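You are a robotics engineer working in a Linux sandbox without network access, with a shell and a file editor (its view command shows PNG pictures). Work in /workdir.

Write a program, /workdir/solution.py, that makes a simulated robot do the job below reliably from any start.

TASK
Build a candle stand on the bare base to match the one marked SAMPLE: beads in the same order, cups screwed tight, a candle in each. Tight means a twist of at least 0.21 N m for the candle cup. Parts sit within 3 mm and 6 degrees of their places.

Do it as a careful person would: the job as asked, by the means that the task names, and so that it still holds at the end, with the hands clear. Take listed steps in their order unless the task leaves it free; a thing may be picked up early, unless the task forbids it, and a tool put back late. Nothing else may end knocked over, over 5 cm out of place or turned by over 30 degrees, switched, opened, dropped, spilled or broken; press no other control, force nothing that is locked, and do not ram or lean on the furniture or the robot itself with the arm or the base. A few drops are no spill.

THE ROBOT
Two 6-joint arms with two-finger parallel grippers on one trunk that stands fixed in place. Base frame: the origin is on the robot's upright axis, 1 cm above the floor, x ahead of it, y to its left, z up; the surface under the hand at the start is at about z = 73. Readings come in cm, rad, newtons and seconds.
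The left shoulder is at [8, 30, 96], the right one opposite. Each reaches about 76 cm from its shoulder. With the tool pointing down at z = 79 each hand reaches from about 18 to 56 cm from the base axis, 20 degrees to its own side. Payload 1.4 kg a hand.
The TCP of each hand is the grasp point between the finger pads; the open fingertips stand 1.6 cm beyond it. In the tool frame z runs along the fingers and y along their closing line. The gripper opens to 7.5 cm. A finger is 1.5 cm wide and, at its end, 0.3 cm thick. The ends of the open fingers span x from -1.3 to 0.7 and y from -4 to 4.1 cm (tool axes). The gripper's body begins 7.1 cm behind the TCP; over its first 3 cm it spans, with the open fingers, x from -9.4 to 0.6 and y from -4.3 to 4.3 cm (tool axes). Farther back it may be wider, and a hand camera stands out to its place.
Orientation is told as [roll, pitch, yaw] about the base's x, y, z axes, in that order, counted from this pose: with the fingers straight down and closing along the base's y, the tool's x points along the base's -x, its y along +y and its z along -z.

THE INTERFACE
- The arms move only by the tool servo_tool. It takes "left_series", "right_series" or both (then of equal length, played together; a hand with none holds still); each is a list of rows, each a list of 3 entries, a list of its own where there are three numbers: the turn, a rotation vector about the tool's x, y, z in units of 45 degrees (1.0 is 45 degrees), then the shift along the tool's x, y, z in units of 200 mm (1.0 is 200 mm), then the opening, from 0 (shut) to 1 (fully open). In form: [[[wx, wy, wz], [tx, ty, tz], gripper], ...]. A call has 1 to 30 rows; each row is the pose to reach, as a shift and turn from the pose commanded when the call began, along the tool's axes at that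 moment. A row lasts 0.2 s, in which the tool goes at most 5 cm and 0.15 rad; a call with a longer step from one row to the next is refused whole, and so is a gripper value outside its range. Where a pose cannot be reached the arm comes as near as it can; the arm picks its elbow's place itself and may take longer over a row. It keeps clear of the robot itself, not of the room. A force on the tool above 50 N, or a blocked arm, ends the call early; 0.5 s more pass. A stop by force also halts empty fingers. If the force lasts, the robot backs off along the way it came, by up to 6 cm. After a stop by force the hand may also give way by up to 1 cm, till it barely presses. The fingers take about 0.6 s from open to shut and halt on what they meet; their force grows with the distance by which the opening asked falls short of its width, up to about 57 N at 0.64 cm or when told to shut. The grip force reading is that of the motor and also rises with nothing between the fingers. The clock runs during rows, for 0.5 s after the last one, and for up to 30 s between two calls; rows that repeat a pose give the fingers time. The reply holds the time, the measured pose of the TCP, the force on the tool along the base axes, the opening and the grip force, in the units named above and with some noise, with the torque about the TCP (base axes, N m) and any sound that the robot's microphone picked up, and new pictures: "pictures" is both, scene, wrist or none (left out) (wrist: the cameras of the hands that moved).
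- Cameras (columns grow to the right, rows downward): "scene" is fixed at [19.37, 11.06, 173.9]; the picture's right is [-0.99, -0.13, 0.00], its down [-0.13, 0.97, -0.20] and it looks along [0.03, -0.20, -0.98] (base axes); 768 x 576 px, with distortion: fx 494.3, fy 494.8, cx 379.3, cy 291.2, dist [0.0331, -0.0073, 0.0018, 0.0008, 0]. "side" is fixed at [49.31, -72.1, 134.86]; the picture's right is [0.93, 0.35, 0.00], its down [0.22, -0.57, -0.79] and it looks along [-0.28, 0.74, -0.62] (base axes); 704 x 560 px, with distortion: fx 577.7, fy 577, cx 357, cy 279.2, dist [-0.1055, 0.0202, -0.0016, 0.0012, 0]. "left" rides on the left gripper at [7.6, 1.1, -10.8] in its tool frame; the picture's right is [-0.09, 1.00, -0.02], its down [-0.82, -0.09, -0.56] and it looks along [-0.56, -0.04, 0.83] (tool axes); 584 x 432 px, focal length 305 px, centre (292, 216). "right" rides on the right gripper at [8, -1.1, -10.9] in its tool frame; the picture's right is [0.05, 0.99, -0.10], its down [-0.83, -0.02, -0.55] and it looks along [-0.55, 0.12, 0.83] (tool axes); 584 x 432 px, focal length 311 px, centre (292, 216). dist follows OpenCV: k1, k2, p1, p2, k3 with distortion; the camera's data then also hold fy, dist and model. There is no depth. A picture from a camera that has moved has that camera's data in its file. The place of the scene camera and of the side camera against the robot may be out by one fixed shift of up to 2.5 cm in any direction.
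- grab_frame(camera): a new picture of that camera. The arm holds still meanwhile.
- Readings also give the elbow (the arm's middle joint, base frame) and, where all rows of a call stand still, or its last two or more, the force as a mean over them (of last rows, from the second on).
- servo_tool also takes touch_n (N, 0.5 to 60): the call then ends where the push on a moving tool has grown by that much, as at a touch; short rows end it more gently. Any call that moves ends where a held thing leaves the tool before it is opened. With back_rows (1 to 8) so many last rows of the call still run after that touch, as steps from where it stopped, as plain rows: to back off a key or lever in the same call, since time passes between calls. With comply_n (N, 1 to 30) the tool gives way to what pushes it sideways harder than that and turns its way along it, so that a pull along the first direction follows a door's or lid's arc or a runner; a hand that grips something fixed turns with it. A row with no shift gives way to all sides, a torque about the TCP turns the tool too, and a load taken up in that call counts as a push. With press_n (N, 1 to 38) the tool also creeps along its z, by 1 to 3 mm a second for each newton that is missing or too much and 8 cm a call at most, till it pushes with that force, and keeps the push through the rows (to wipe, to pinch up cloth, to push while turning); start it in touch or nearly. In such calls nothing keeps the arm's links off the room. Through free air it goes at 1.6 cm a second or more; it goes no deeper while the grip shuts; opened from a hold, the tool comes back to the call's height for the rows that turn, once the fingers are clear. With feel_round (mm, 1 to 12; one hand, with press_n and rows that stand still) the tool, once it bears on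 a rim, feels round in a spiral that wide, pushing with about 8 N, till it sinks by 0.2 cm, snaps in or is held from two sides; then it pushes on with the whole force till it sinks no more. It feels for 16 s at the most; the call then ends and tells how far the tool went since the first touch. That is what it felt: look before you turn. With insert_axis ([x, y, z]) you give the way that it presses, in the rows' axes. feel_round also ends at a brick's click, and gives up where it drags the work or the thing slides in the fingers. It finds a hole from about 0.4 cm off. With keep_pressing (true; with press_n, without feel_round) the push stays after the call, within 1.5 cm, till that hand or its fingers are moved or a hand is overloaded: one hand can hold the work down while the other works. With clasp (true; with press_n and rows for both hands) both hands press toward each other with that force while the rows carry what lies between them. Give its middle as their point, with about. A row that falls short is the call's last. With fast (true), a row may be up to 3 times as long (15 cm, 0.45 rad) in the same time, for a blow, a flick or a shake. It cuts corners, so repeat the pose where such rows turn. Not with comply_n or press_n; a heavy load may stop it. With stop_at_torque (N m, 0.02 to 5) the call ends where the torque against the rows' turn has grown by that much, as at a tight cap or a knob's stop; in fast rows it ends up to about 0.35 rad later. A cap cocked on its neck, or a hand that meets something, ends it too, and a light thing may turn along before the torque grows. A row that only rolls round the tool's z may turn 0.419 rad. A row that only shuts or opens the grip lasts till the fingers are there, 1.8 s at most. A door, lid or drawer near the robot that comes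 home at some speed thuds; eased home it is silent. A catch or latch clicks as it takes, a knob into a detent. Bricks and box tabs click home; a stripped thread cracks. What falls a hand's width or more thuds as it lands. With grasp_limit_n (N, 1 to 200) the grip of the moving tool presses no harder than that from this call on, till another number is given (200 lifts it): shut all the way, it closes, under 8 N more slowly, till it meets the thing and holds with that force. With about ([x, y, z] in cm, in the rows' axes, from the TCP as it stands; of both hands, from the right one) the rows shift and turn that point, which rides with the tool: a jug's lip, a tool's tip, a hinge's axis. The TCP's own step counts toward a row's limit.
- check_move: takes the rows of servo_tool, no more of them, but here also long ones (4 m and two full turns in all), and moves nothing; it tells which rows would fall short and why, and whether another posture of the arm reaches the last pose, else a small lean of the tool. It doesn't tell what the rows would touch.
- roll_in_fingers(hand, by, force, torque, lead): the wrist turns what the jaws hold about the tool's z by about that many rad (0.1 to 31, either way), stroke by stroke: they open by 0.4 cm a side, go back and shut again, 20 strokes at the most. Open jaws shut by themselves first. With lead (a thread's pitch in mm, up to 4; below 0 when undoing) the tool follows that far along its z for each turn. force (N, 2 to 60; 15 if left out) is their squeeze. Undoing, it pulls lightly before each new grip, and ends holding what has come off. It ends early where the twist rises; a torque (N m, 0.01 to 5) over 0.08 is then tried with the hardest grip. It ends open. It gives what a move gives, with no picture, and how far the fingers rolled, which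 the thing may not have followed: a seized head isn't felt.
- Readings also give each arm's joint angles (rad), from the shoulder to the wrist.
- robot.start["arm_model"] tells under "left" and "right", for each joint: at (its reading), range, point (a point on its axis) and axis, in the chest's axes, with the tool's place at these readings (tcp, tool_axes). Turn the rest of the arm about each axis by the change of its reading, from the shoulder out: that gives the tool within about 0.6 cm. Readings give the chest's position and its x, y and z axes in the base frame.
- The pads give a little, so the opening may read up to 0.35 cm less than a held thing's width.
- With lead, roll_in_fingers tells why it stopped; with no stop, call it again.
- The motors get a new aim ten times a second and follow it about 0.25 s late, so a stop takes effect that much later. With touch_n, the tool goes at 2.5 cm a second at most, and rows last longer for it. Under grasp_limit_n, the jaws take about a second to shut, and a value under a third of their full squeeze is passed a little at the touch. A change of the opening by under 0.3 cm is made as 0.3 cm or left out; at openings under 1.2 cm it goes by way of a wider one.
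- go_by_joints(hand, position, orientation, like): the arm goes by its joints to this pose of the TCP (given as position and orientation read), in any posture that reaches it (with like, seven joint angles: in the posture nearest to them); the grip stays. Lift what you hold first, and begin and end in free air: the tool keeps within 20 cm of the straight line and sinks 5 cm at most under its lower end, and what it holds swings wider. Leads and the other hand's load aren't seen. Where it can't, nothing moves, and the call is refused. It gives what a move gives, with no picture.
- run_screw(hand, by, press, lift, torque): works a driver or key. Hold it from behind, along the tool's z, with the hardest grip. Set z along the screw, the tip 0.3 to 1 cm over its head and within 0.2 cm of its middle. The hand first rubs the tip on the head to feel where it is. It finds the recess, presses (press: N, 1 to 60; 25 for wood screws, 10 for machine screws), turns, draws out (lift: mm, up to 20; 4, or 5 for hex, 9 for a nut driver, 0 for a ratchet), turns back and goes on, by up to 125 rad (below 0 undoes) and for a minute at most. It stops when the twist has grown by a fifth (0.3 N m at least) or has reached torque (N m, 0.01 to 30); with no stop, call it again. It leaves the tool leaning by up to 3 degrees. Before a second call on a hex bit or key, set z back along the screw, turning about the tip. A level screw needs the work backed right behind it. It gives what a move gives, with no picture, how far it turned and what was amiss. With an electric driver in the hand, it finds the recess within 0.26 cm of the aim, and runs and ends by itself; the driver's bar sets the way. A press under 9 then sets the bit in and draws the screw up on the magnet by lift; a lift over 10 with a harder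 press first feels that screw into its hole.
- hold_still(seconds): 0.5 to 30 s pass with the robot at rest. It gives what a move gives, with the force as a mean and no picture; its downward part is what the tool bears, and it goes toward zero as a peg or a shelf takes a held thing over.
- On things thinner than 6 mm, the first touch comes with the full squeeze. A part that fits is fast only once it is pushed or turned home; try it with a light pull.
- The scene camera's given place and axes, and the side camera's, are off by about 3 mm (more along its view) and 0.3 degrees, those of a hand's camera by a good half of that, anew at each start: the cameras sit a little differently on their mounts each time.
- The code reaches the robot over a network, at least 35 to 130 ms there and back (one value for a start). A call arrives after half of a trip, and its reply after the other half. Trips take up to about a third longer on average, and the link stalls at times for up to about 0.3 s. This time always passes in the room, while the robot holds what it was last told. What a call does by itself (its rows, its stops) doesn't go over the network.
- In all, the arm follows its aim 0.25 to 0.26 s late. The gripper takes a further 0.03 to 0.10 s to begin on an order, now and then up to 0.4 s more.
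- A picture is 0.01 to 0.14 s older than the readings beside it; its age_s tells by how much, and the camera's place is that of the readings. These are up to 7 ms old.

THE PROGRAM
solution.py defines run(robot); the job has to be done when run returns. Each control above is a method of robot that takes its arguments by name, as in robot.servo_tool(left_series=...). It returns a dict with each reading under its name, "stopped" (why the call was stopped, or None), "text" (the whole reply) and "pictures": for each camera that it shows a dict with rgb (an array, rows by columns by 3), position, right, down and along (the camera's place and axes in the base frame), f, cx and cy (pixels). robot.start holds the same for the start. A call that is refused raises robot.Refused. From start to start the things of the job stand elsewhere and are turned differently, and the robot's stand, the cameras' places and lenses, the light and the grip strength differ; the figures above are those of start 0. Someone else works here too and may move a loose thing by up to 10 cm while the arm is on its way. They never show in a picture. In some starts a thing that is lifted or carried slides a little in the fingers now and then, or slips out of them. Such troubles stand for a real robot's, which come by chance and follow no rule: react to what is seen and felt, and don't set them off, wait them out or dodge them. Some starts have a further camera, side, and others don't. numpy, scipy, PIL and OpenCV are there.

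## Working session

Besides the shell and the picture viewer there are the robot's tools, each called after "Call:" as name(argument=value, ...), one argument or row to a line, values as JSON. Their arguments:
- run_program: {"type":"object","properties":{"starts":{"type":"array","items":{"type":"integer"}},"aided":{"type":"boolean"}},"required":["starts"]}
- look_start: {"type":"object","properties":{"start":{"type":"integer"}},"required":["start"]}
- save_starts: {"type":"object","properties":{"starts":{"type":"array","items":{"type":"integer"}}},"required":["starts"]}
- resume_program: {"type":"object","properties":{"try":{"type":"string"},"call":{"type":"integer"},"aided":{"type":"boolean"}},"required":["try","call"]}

Start 0 reads:
t: 0.0
left_position: [30.6, 30.03, 99.61]
left_orientation: [-0.003, -0.002, 0.0]
left_force: [0.9, 0.2, -0.4]
left_wrist_torque: [0.01, -0.02, 0.0]
left_grip_width: 7.5
left_grip_force: 0.0
left_joint angles: [-0.003, 0.066, 0.0, 1.691, 1.381, 1.567, -0.003]
left_elbow: [9.8, 30.02, 122.28]
right_position: [26.76, -28.91, 99.61]
right_orientation: [0.005, 0.0, 0.002]
right_force: [-0.4, 0.2, 0.3]
right_wrist_torque: [0.03, -0.04, -0.01]
right_grip_width: 7.5
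right_grip_force: 0.1
right_joint angles: [0.04, -0.077, 0.0, 1.836, 1.382, 1.566, 0.038]
right_elbow: [6.01, -30.01, 122.3]
chest position: [-0.01, 0.01, 96.01]
chest axes: [[1.0, 0.0002, 0.0], [-0.0002, 1.0, 0.0], [0.0, 0.0, 1.0]]
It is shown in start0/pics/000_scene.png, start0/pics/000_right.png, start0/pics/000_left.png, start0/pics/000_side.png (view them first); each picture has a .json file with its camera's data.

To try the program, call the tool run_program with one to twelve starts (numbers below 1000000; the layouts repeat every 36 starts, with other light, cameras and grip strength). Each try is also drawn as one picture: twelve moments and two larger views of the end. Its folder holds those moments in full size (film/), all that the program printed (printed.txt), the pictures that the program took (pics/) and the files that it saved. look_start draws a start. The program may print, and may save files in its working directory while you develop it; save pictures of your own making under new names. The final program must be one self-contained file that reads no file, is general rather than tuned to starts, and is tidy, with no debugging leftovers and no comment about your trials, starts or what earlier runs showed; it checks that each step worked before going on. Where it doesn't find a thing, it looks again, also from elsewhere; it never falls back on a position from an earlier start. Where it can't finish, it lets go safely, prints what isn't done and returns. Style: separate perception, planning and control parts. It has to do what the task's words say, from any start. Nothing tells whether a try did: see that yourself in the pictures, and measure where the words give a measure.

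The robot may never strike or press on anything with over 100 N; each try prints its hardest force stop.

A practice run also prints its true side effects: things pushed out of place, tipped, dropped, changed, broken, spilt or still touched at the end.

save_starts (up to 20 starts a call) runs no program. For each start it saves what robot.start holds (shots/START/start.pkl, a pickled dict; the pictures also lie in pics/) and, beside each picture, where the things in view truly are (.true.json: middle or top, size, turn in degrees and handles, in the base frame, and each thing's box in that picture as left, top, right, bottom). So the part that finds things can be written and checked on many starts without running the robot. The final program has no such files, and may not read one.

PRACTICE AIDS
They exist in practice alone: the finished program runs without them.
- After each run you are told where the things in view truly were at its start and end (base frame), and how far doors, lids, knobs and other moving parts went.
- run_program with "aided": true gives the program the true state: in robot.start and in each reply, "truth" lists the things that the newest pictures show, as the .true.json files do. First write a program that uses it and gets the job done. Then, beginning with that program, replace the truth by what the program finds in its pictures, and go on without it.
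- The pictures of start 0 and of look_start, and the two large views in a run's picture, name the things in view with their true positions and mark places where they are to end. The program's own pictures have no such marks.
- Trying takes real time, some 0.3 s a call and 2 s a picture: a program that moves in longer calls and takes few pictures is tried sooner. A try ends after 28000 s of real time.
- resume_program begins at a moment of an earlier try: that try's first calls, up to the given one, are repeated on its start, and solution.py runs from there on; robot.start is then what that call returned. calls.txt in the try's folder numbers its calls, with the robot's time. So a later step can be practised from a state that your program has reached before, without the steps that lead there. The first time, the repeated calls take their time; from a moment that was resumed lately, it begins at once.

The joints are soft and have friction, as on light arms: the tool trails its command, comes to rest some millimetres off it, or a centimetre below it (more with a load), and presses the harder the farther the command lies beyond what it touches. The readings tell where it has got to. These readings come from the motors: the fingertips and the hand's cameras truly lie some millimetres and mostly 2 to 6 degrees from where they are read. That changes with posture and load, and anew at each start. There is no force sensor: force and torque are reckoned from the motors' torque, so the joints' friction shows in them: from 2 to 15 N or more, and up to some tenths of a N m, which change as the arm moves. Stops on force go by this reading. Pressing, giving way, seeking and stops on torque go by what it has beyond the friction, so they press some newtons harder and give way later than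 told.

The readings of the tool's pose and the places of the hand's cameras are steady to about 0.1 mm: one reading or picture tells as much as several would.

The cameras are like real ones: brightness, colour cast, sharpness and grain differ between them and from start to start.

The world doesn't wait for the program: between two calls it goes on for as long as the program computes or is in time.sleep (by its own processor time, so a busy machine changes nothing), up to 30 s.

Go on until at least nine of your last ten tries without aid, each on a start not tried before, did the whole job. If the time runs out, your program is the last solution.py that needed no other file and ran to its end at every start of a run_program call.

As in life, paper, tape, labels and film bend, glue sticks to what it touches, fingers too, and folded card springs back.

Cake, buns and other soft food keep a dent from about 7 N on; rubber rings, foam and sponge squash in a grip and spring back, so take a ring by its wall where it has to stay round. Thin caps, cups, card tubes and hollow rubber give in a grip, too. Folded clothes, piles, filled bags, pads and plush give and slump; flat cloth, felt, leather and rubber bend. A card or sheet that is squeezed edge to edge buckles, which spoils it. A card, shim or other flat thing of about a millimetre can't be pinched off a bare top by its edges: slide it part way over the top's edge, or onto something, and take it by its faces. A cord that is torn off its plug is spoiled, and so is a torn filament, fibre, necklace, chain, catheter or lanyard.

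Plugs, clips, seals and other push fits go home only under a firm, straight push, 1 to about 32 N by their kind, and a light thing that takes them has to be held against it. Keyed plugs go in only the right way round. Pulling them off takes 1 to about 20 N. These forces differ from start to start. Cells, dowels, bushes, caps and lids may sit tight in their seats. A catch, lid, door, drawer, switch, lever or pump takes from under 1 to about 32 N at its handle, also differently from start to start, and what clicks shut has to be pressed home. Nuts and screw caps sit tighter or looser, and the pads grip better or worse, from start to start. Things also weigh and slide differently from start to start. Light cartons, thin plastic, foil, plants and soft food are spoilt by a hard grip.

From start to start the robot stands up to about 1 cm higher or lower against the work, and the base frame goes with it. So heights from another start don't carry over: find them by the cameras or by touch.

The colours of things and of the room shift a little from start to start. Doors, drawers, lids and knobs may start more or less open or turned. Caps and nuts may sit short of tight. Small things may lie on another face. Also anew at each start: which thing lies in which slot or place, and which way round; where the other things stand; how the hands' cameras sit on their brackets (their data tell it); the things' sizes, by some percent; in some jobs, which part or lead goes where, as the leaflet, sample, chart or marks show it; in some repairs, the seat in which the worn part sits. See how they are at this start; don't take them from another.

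```bash
cd /workdir; ls -laR . | head -50; cat start0/pics/*.json; nproc; free -g; python3 -V; python3 -c "import cv2, numpy, scipy; print(cv2.__version__, numpy.__version__, scipy.__version__)"
```

```text
.:
total 16
drwxr-xr-x  4 agent agent 4096 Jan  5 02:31 .
drwxr-xr-x 22 root  root  4096 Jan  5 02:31 ..
drwxr-xr-x  2 agent agent 4096 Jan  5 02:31 pics
drwxr-xr-x  3 agent agent 4096 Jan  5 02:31 start0

./pics:
total 8
drwxr-xr-x 2 agent agent 4096 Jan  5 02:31 .
drwxr-xr-x 4 agent agent 4096 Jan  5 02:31 ..

./start0:
total 12
drwxr-xr-x 3 agent agent 4096 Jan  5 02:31 .
drwxr-xr-x 4 agent agent 4096 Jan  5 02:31 ..
drwxr-xr-x 2 agent agent 4096 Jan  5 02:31 pics

./start0/pics:
total 1804
drwxr-xr-x 2 agent agent   4096 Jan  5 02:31 .
drwxr-xr-x 3 agent agent   4096 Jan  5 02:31 ..
-rw-r--r-- 1 agent agent    196 Jan  1  1970 000_left.json
-rw-r--r-- 1 agent agent 319377 Jan  1  1970 000_left.png
-rw-r--r-- 1 agent agent    197 Jan  1  1970 000_right.json
-rw-r--r-- 1 agent agent 314218 Jan  1  1970 000_right.png
-rw-r--r-- 1 agent agent    274 Jan  1  1970 000_scene.json
-rw-r--r-- 1 agent agent 669769 Jan  1  1970 000_scene.png
-rw-r--r-- 1 agent agent    272 Jan  1  1970 000_side.json
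-rw-r--r-- 1 agent agent 513173 Jan  1  1970 000_side.png
{"position": [23.0, 31.17, 110.26], "right": [0.0951, 0.9954, 0.0148], "down": [0.8201, -0.0868, 0.5655], "along": [0.5643, -0.0416, -0.8246], "f": 304.6, "cx": 292.0, "cy": 216.0, "age_s": 0.101}{"position": [18.74, -30.08, 110.4], "right": [-0.0526, 0.9927, 0.1082], "down": [0.8339, -0.0159, 0.5515], "along": [0.5493, 0.1192, -0.8271], "f": 310.9, "cx": 292.0, "cy": 216.0, "age_s": 0.097}{"position": [19.37, 11.06, 173.9], "right": [-0.9913, -0.1319, 0.0], "down": [-0.1291, 0.9706, -0.2031], "along": [0.0268, -0.2013, -0.9792], "f": 494.3, "cx": 379.3, "cy": 291.2, "fy": 494.8, "dist": [0.0331, -0.0073, 0.0018, 0.0008, 0], "model": "radial", "age_s": 0.111}{"position": [49.31, -72.1, 134.86], "right": [0.9349, 0.355, 0.0], "down": [0.2183, -0.575, -0.7885], "along": [-0.2799, 0.7371, -0.6151], "f": 577.7, "cx": 357.0, "cy": 279.2, "fy": 577.0, "dist": [-0.1055, 0.0202, -0.0016, 0.0012, 0], "model": "radial", "age_s": 0.105}2
               total        used        free      shared  buff/cache   available
Mem:               3           0           3           0           0           3
Swap:              0           0           0
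Python 3.13.15
4.12.0 2.3.5 1.16.1
```

View /workdir/start0/pics/000_scene.png

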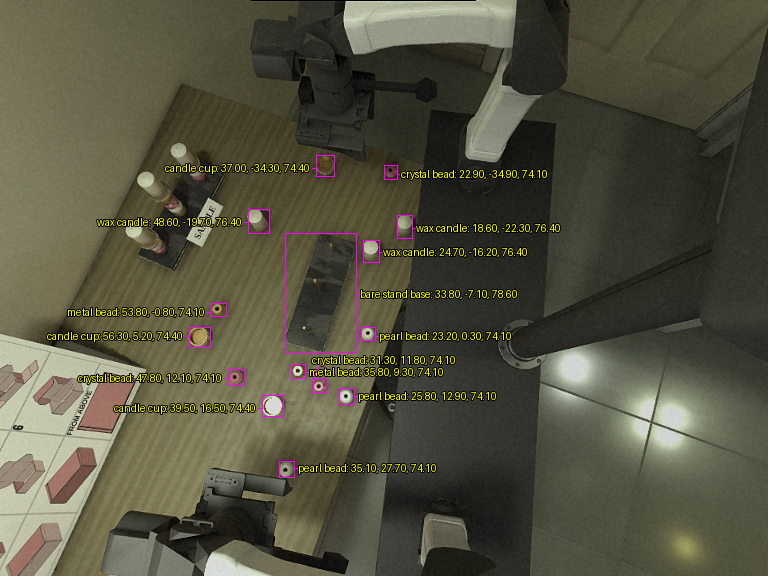

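View /workdir/start0/pics/000_side.png

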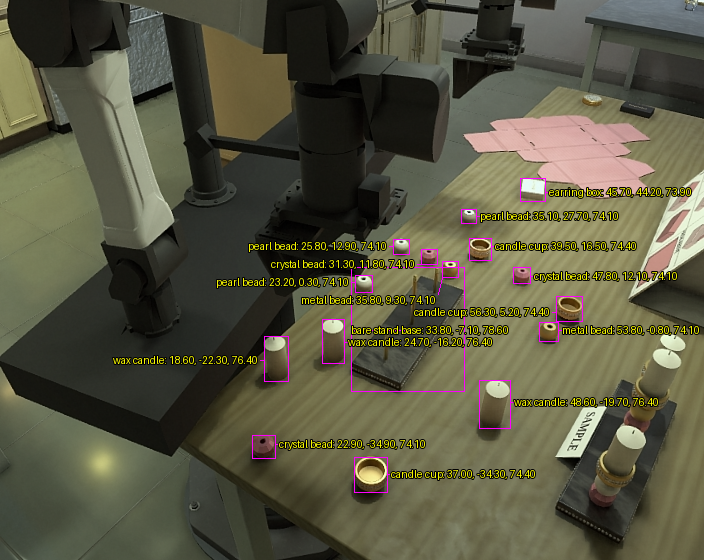

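View /workdir/start0/pics/000_right.png

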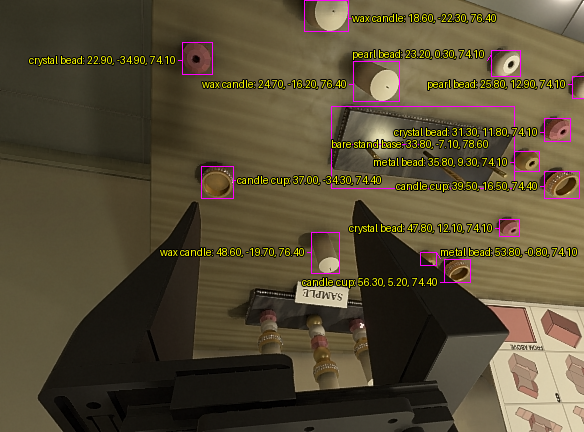

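View /workdir/start0/pics/000_left.png

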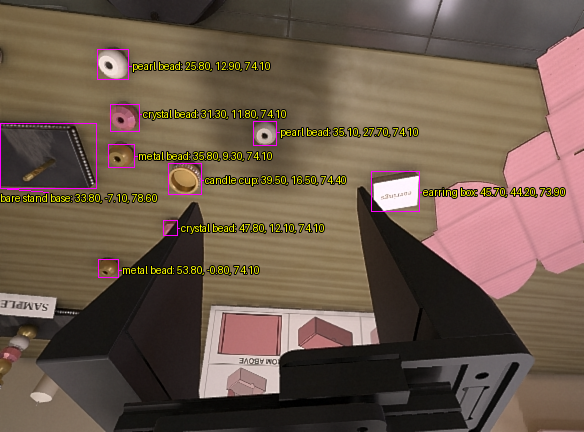

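Call:
save_starts(
  starts=[0,1,2,3,4,5,6,7,8,9,10,11,12,13,14,15,16,17,18,19],
)

```text
shots/0: start.pkl, pics/000_scene.true.json, pics/000_right.true.json, pics/000_left.true.json, pics/000_side.true.json
shots/1: start.pkl, pics/000_scene.true.json, pics/000_right.true.json, pics/000_left.true.json, pics/000_side.true.json
shots/2: start.pkl, pics/000_scene.true.json, pics/000_right.true.json, pics/000_left.true.json, pics/000_side.true.json
shots/3: start.pkl, pics/000_scene.true.json, pics/000_right.true.json, pics/000_left.true.json, pics/000_side.true.json
shots/4: start.pkl, pics/000_scene.true.json, pics/000_right.true.json, pics/000_left.true.json, pics/000_side.true.json
shots/5: start.pkl, pics/000_scene.true.json, pics/000_right.true.json, pics/000_left.true.json, pics/000_side.true.json
shots/6: start.pkl, pics/000_scene.true.json, pics/000_right.true.json, pics/000_left.true.json, pics/000_side.true.json
shots/7: start.pkl, pics/000_scene.true.json, pics/000_right.true.json, pics/000_left.true.json, pics/000_side.true.json
shots/8: start.pkl, pics/000_scene.true.json, pics/000_right.true.json, pics/000_left.true.json, pics/000_side.true.json
shots/9: start.pkl, pics/000_scene.true.json, pics/000_right.true.json, pics/000_left.true.json, pics/000_side.true.json
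shots/10: start.pkl, pics/000_scene.true.json, pics/000_right.true.json, pics/000_left.true.json, pics/000_side.true.json
shots/11: start.pkl, pics/000_scene.true.json, pics/000_right.true.json, pics/000_left.true.json, pics/000_side.true.json
shots/12: start.pkl, pics/000_scene.true.json, pics/000_right.true.json, pics/000_left.true.json, pics/000_side.true.json
shots/13: start.pkl, pics/000_scene.true.json, pics/000_right.true.json, pics/000_left.true.json, pics/000_side.true.json
shots/14: start.pkl, pics/000_scene.true.json, pics/000_right.true.json, pics/000_left.true.json, pics/000_side.true.json
shots/15: start.pkl, pics/000_scene.true.json, pics/000_right.true.json, pics/000_left.true.json, pics/000_side.true.json
shots/16: start.pkl, pics/000_scene.true.json, pics/000_right.true.json, pics/000_left.true.json, pics/000_side.true.json
shots/17: start.pkl, pics/000_scene.true.json, pics/000_right.true.json, pics/000_left.true.json, pics/000_side.true.json
shots/18: start.pkl, pics/000_scene.true.json, pics/000_right.true.json, pics/000_left.true.json, pics/000_side.true.json
shots/19: start.pkl, pics/000_scene.true.json, pics/000_right.true.json, pics/000_left.true.json, pics/000_side.true.json
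```

Call:
save_starts(
  starts=[20,21,22,23,24,25,26,27,28,29,30,31,32,33,34,35],
)

```text
shots/20: start.pkl, pics/000_scene.true.json, pics/000_right.true.json, pics/000_left.true.json, pics/000_side.true.json
shots/21: start.pkl, pics/000_scene.true.json, pics/000_right.true.json, pics/000_left.true.json, pics/000_side.true.json
shots/22: start.pkl, pics/000_scene.true.json, pics/000_right.true.json, pics/000_left.true.json, pics/000_side.true.json
shots/23: start.pkl, pics/000_scene.true.json, pics/000_right.true.json, pics/000_left.true.json, pics/000_side.true.json
shots/24: start.pkl, pics/000_scene.true.json, pics/000_right.true.json, pics/000_left.true.json, pics/000_side.true.json
shots/25: start.pkl, pics/000_scene.true.json, pics/000_right.true.json, pics/000_left.true.json, pics/000_side.true.json
shots/26: start.pkl, pics/000_scene.true.json, pics/000_right.true.json, pics/000_left.true.json, pics/000_side.true.json
shots/27: start.pkl, pics/000_scene.true.json, pics/000_right.true.json, pics/000_left.true.json, pics/000_side.true.json
shots/28: start.pkl, pics/000_scene.true.json, pics/000_right.true.json, pics/000_left.true.json, pics/000_side.true.json
shots/29: start.pkl, pics/000_scene.true.json, pics/000_right.true.json, pics/000_left.true.json, pics/000_side.true.json
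shots/30: start.pkl, pics/000_scene.true.json, pics/000_right.true.json, pics/000_left.true.json, pics/000_side.true.json
shots/31: start.pkl, pics/000_scene.true.json, pics/000_right.true.json, pics/000_left.true.json, pics/000_side.true.json
shots/32: start.pkl, pics/000_scene.true.json, pics/000_right.true.json, pics/000_left.true.json, pics/000_side.true.json
shots/33: start.pkl, pics/000_scene.true.json, pics/000_right.true.json, pics/000_left.true.json, pics/000_side.true.json
shots/34: start.pkl, pics/000_scene.true.json, pics/000_right.true.json, pics/000_left.true.json, pics/000_side.true.json
shots/35: start.pkl, pics/000_scene.true.json, pics/000_right.true.json, pics/000_left.true.json, pics/000_side.true.json
```

```bash
cd /workdir; ls -la shots/0 shots/0/pics; cat shots/0/pics/000_scene.true.json; echo; cat shots/0/pics/000_side.true.json; python3 -c "
import pickle
d=pickle.load(open('shots/0/start.pkl','rb'))
for k,v in d.items():
    if k=='pictures':
        for c,p in v.items(): print(c,{a:(b if a!='rgb' else b.shape) for a,b in p.items()})
    else: print(k,repr(v))
"
```

```text
shots/0:
total 3948
drwxr-xr-x  3 agent agent    4096 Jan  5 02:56 .
drwxr-xr-x 38 agent agent    4096 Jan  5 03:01 ..
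drwxr-xr-x  2 agent agent    4096 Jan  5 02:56 pics
-rw-r--r--  1 agent agent 4028792 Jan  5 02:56 start.pkl

shots/0/pics:
total 1824
drwxr-xr-x 2 agent agent   4096 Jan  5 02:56 .
drwxr-xr-x 3 agent agent   4096 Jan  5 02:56 ..
-rw-r--r-- 1 agent agent    196 Jan  1  1970 000_left.json
-rw-r--r-- 1 agent agent 317899 Jan  1  1970 000_left.png
-rw-r--r-- 1 agent agent   2413 Jan  1  1970 000_left.true.json
-rw-r--r-- 1 agent agent    197 Jan  1  1970 000_right.json
-rw-r--r-- 1 agent agent 306117 Jan  1  1970 000_right.png
-rw-r--r-- 1 agent agent   2555 Jan  1  1970 000_right.true.json
-rw-r--r-- 1 agent agent    274 Jan  1  1970 000_scene.json
-rw-r--r-- 1 agent agent 688598 Jan  1  1970 000_scene.png
-rw-r--r-- 1 agent agent   2594 Jan  1  1970 000_scene.true.json
-rw-r--r-- 1 agent agent    272 Jan  1  1970 000_side.json
-rw-r--r-- 1 agent agent 507147 Jan  1  1970 000_side.png
-rw-r--r-- 1 agent agent   2623 Jan  1  1970 000_side.true.json
{"time_s": 0.0, "things": [{"name": "bare stand base", "centre": [33.8, -7.1, 78.6], "size": [23.5, 7.8, 11.0], "yaw": -99.0, "tilt": 0, "foot_top_z": [73.0, 84.1], "box": [285, 233, 356, 352]}, {"name": "crystal bead", "centre": [47.8, 12.1, 74.1], "size": [2.8, 2.8, 2.2], "yaw": -46.0, "tilt": 0, "foot_top_z": [73.0, 75.2], "box": [228, 369, 244, 385]}, {"name": "pearl bead", "centre": [23.2, 0.3, 74.1], "size": [2.8, 2.8, 2.2], "yaw": -117.0, "tilt": 0, "foot_top_z": [73.0, 75.2], "box": [361, 327, 375, 340]}, {"name": "wax candle", "centre": [18.6, -22.3, 76.4], "size": [2.9, 2.9, 6.6], "yaw": -17.0, "tilt": 0, "foot_top_z": [73.0, 79.7], "box": [397, 215, 412, 238]}, {"name": "metal bead", "centre": [35.8, 9.3, 74.1], "size": [2.8, 2.8, 2.2], "yaw": 10.0, "tilt": 0, "foot_top_z": [73.0, 75.2], "box": [291, 364, 305, 378]}, {"name":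 "pearl bead", "centre": [25.8, 12.9, 74.1], "size": [2.8, 2.8, 2.2], "yaw": -120.0, "tilt": 0, "foot_top_z": [73.0, 75.2], "box": [339, 388, 354, 404]}, {"name": "crystal bead", "centre": [22.9, -34.9, 74.1], "size": [2.8, 2.8, 2.2], "yaw": -149.0, "tilt": 0, "foot_top_z": [73.0, 75.2], "box": [384, 165, 397, 179]}, {"name": "metal bead", "centre": [53.8, -0.8, 74.1], "size": [2.8, 2.8, 2.2], "yaw": 74.0, "tilt": 0, "foot_top_z": [73.0, 75.2], "box": [211, 303, 226, 316]}, {"name": "wax candle", "centre": [24.7, -16.2, 76.4], "size": [2.9, 2.9, 6.6], "yaw": -149.0, "tilt": 0, "foot_top_z": [73.0, 79.7], "box": [363, 240, 379, 262]}, {"name": "crystal bead", "centre": [31.3, 11.8, 74.1], "size": [2.8, 2.8, 2.2], "yaw": -114.0, "tilt": 0, "foot_top_z": [73.0, 75.2], "box": [312, 379, 326, 393]}, {"name": "pearl bead", "centre": [35.1, 27.7, 74.1], "size": [2.8, 2.8, 2.2], "yaw": -128.0, "tilt": 0, "foot_top_z": [73.0, 75.2], "box": [279, 461, 294, 477]}, {"name": "wax candle", "centre": [48.6, -19.7, 76.4], "size": [2.9, 2.9, 6.6], "yaw": -65.0, "tilt": 0, "foot_top_z": [73.0, 79.7], "box": [248, 209, 269, 233]}, {"name": "candle cup", "centre": [37.0, -34.3, 74.4], "size": [3.8, 3.8, 2.6], "yaw": 68.0, "tilt": 0, "foot_top_z": [73.0, 75.7], "box": [316, 155, 334, 176]}, {"name": "candle cup", "centre": [56.3, 5.2, 74.4], "size": [3.8, 3.8, 2.6], "yaw": 112.0, "tilt": 0, "foot_top_z": [73.0, 75.7], "box": [189, 327, 210, 347]}, {"name": "candle cup", "centre": [39.5, 16.5, 74.4], "size": [3.8, 3.8, 2.6], "yaw": -111.0, "tilt": 0, "foot_top_z": [73.0, 75.7], "box": [262, 395, 283, 416]}, {"name": "earring box", "centre": [45.7, 44.2, 73.9], "size": [6.0, 4.7, 1.7], "yaw": -86.0, "tilt": 0, "foot_top_z": [73.0, 74.7]}]}
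{"time_s": 0.0, "things": [{"name": "bare stand base", "centre": [33.8, -7.1, 78.6], "size": [23.5, 7.8, 11.0], "yaw": -99.0, "tilt": 0, "foot_top_z": [73.0, 84.1], "box": [351, 267, 464, 391]}, {"name": "crystal bead", "centre": [47.8, 12.1, 74.1], "size": [2.8, 2.8, 2.2], "yaw": -46.0, "tilt": 0, "foot_top_z": [73.0, 75.2], "box": [513, 267, 530, 283]}, {"name": "pearl bead", "centre": [23.2, 0.3, 74.1], "size": [2.8, 2.8, 2.2], "yaw": -117.0, "tilt": 0, "foot_top_z": [73.0, 75.2], "box": [355, 275, 372, 292]}, {"name": "wax candle", "centre": [18.6, -22.3, 76.4], "size": [2.9, 2.9, 6.6], "yaw": -17.0, "tilt": 0, "foot_top_z": [73.0, 79.7], "box": [264, 336, 288, 381]}, {"name": "metal bead", "centre": [35.8, 9.3, 74.1], "size": [2.8, 2.8, 2.2], "yaw": 10.0, "tilt": 0, "foot_top_z": [73.0, 75.2], "box": [442, 261, 458, 277]}, {"name": "pearl bead", "centre": [25.8, 12.9, 74.1], "size": [2.8, 2.8, 2.2], "yaw": -120.0, "tilt": 0, "foot_top_z": [73.0, 75.2], "box": [393, 239, 409, 254]}, {"name": "crystal bead", "centre": [22.9, -34.9, 74.1], "size": [2.8, 2.8, 2.2], "yaw": -149.0, "tilt": 0, "foot_top_z": [73.0, 75.2], "box": [252, 435, 275, 458]}, {"name": "metal bead", "centre": [53.8, -0.8, 74.1], "size": [2.8, 2.8, 2.2], "yaw": 74.0, "tilt": 0, "foot_top_z": [73.0, 75.2], "box": [539, 322, 558, 341]}, {"name": "wax candle", "centre": [24.7, -16.2, 76.4], "size": [2.9, 2.9, 6.6], "yaw": -149.0, "tilt": 0, "foot_top_z": [73.0, 79.7], "box": [322, 319, 344, 363]}, {"name": "crystal bead", "centre": [31.3, 11.8, 74.1], "size": [2.8, 2.8, 2.2], "yaw": -114.0, "tilt": 0, "foot_top_z": [73.0, 75.2], "box": [421, 249, 437, 264]}, {"name": "pearl bead", "centre": [35.1, 27.7, 74.1], "size": [2.8, 2.8, 2.2], "yaw": -128.0, "tilt": 0, "foot_top_z": [73.0, 75.2], "box": [461, 209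, 476, 223]}, {"name": "wax candle", "centre": [48.6, -19.7, 76.4], "size": [2.9, 2.9, 6.6], "yaw": -65.0, "tilt": 0, "foot_top_z": [73.0, 79.7], "box": [479, 380, 510, 428]}, {"name": "candle cup", "centre": [37.0, -34.3, 74.4], "size": [3.8, 3.8, 2.6], "yaw": 68.0, "tilt": 0, "foot_top_z": [73.0, 75.7], "box": [354, 457, 387, 492]}, {"name": "candle cup", "centre": [56.3, 5.2, 74.4], "size": [3.8, 3.8, 2.6], "yaw": 112.0, "tilt": 0, "foot_top_z": [73.0, 75.7], "box": [556, 296, 582, 321]}, {"name": "candle cup", "centre": [39.5, 16.5, 74.4], "size": [3.8, 3.8, 2.6], "yaw": -111.0, "tilt": 0, "foot_top_z": [73.0, 75.7], "box": [469, 238, 491, 260]}, {"name": "earring box", "centre": [45.7, 44.2, 73.9], "size": [6.0, 4.7, 1.7], "yaw": -86.0, "tilt": 0, "foot_top_z": [73.0, 74.7], "box": [520, 178, 545, 201]}]}stopped None
text 't: 0.0\nleft_position: [30.6, 30.03, 99.61]\nleft_orientation: [-0.003, -0.002, 0.0]\nleft_force: [0.9, 0.2, -0.4]\nleft_wrist_torque: [0.01, -0.02, 0.0]\nleft_grip_width: 7.5\nleft_grip_force: 0.0\nleft_joint angles: [-0.003, 0.066, 0.0, 1.691, 1.381, 1.567, -0.003]\nleft_elbow: [9.8, 30.02, 122.28]\nright_position: [26.76, -28.91, 99.61]\nright_orientation: [0.005, 0.0, 0.002]\nright_force: [-0.4, 0.2, 0.3]\nright_wrist_torque: [0.03, -0.04, -0.01]\nright_grip_width: 7.5\nright_grip_force: 0.1\nright_joint angles: [0.04, -0.077, 0.0, 1.836, 1.382, 1.566, 0.038]\nright_elbow: [6.01, -30.01, 122.3]\nchest position: [-0.01, 0.01, 96.01]\nchest axes: [[1.0, 0.0002, 0.0], [-0.0002, 1.0, 0.0], [0.0, 0.0, 1.0]]'
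t 0.0
left_position [30.6, 30.03, 99.61]
left_orientation [-0.003, -0.002, 0.0]
left_force [0.9, 0.2, -0.4]
left_wrist_torque [0.01, -0.02, 0.0]
left_grip_width 7.5
left_grip_force 0.0
left_joint angles [-0.003, 0.066, 0.0, 1.691, 1.381, 1.567, -0.003]
left_elbow [9.8, 30.02, 122.28]
right_position [26.76, -28.91, 99.61]
right_orientation [0.005, 0.0, 0.002]
right_force [-0.4, 0.2, 0.3]
right_wrist_torque [0.03, -0.04, -0.01]
right_grip_width 7.5
right_grip_force 0.1
right_joint angles [0.04, -0.077, 0.0, 1.836, 1.382, 1.566, 0.038]
right_elbow [6.01, -30.01, 122.3]
chest position [-0.01, 0.01, 96.01]
chest axes [[1.0, 0.0002, 0.0], [-0.0002, 1.0, 0.0], [0.0, 0.0, 1.0]]
scene {'position': array([ 19.37,  11.06, 173.9 ]), 'right': array([-0.9913, -0.1319,  0.    ]), 'down': array([-0.1291,  0.9706, -0.2031]), 'along': array([ 0.0268, -0.2013, -0.9792]), 'f': 494.3, 'cx': 379.3, 'cy': 291.2, 'fy': 494.8, 'dist': array([ 0.0331, -0.0073,  0.0018,  0.0008,  0.    ]), 'model': 'radial', 'age_s': 0.111, 'rgb': (576, 768, 3)}
right {'position': array([ 18.74, -30.08, 110.4 ]), 'right': array([-0.0526,  0.9927,  0.1082]), 'down': array([ 0.8339, -0.0159,  0.5515]), 'along': array([ 0.5493,  0.1192, -0.8271]), 'f': 310.9, 'cx': 292.0, 'cy': 216.0, 'age_s': 0.097, 'rgb': (432, 584, 3)}
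left {'position': array([ 23.  ,  31.17, 110.26]), 'right': array([0.0951, 0.9954, 0.0148]), 'down': array([ 0.8201, -0.0868,  0.5655]), 'along': array([ 0.5643, -0.0416, -0.8246]), 'f': 304.6, 'cx': 292.0, 'cy': 216.0, 'age_s': 0.101, 'rgb': (432, 584, 3)}
side {'position': array([ 49.31, -72.1 , 134.86]), 'right': array([0.9349, 0.355 , 0.    ]), 'down': array([ 0.2183, -0.575 , -0.7885]), 'along': array([-0.2799,  0.7371, -0.6151]), 'f': 577.7, 'cx': 357.0, 'cy': 279.2, 'fy': 577.0, 'dist': array([-0.1055,  0.0202, -0.0016,  0.0012,  0.    ]), 'model': 'radial', 'age_s': 0.105, 'rgb': (560, 704, 3)}
arm_model {'left': {'at': [-0.00367, 0.0672, 0.0, 1.69175, 1.38038, 1.56678, -0.00332], 'range': [[-2.58309, 3.01942], [-1.53589, 2.05949], [0.0, 0.0], [0.03491, 3.05433], [-1.53589, 1.53589], [0.03491, 3.10669], [-2.05949, 2.05949]], 'point': [[6.0, 30.0, -4.09], [8.0, 30.0, 0.0], [8.0, 30.0, 0.0], [9.77, 30.01, 26.34], [34.96, 30.1, 27.65], [38.93, 30.12, 20.26], [34.99, 30.09, 16.72]], 'axis': [[0.0, 0.0, -1.0], [-0.0037, 1.0, 0.0], [0.0, 0.0, 0.0], [-0.0037, 1.0, 0.0], [-0.0037, 1.0, 0.0], [1.0, 0.0037, 0.0024], [-0.0024, 0.0041, 1.0]], 'slides': [False, False, False, False, False, False, False], 'tcp': [30.62, 30.04, 3.61], 'tool_axes': [[-1.0, -0.0003, -0.0024], [-0.0003, 1.0, -0.0041], [0.0024, -0.0041, -1.0]]}, 'right': {'at': [0.03979, -0.07679, 0.0, 1.83556, 1.3823, 1.56504, 0.03892], 'range': [[-2.58309, 3.01942], [-1.53589, 2.05949], [0.0, 0.0], [0.03491, 3.05433], [-1.53589, 1.53589], [0.03491, 3.10669], [-2.05949, 2.05949]], 'point': [[6.0, -30.0, -4.09], [8.0, -29.92, 0.0], [8.0, -29.92, 0.0], [5.97, -30.0, 26.32], [31.14, -29.0, 27.64], [35.09, -28.84, 20.24], [31.15, -28.98, 16.71]], 'axis': [[0.0, 0.0, 1.0], [-0.0397, 0.9992, 0.0], [0.0, 0.0, 0.0], [-0.0397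, 0.9992, 0.0], [-0.0397, 0.9992, 0.0], [-0.9992, -0.0397, -0.0004], [0.0002, 0.0057, -1.0]], 'slides': [False, False, False, False, False, False, False], 'tcp': [26.75, -28.91, 3.61], 'tool_axes': [[-1.0, -0.0008, -0.0002], [-0.0008, 1.0, 0.0057], [0.0002, 0.0057, -1.0]]}}
```

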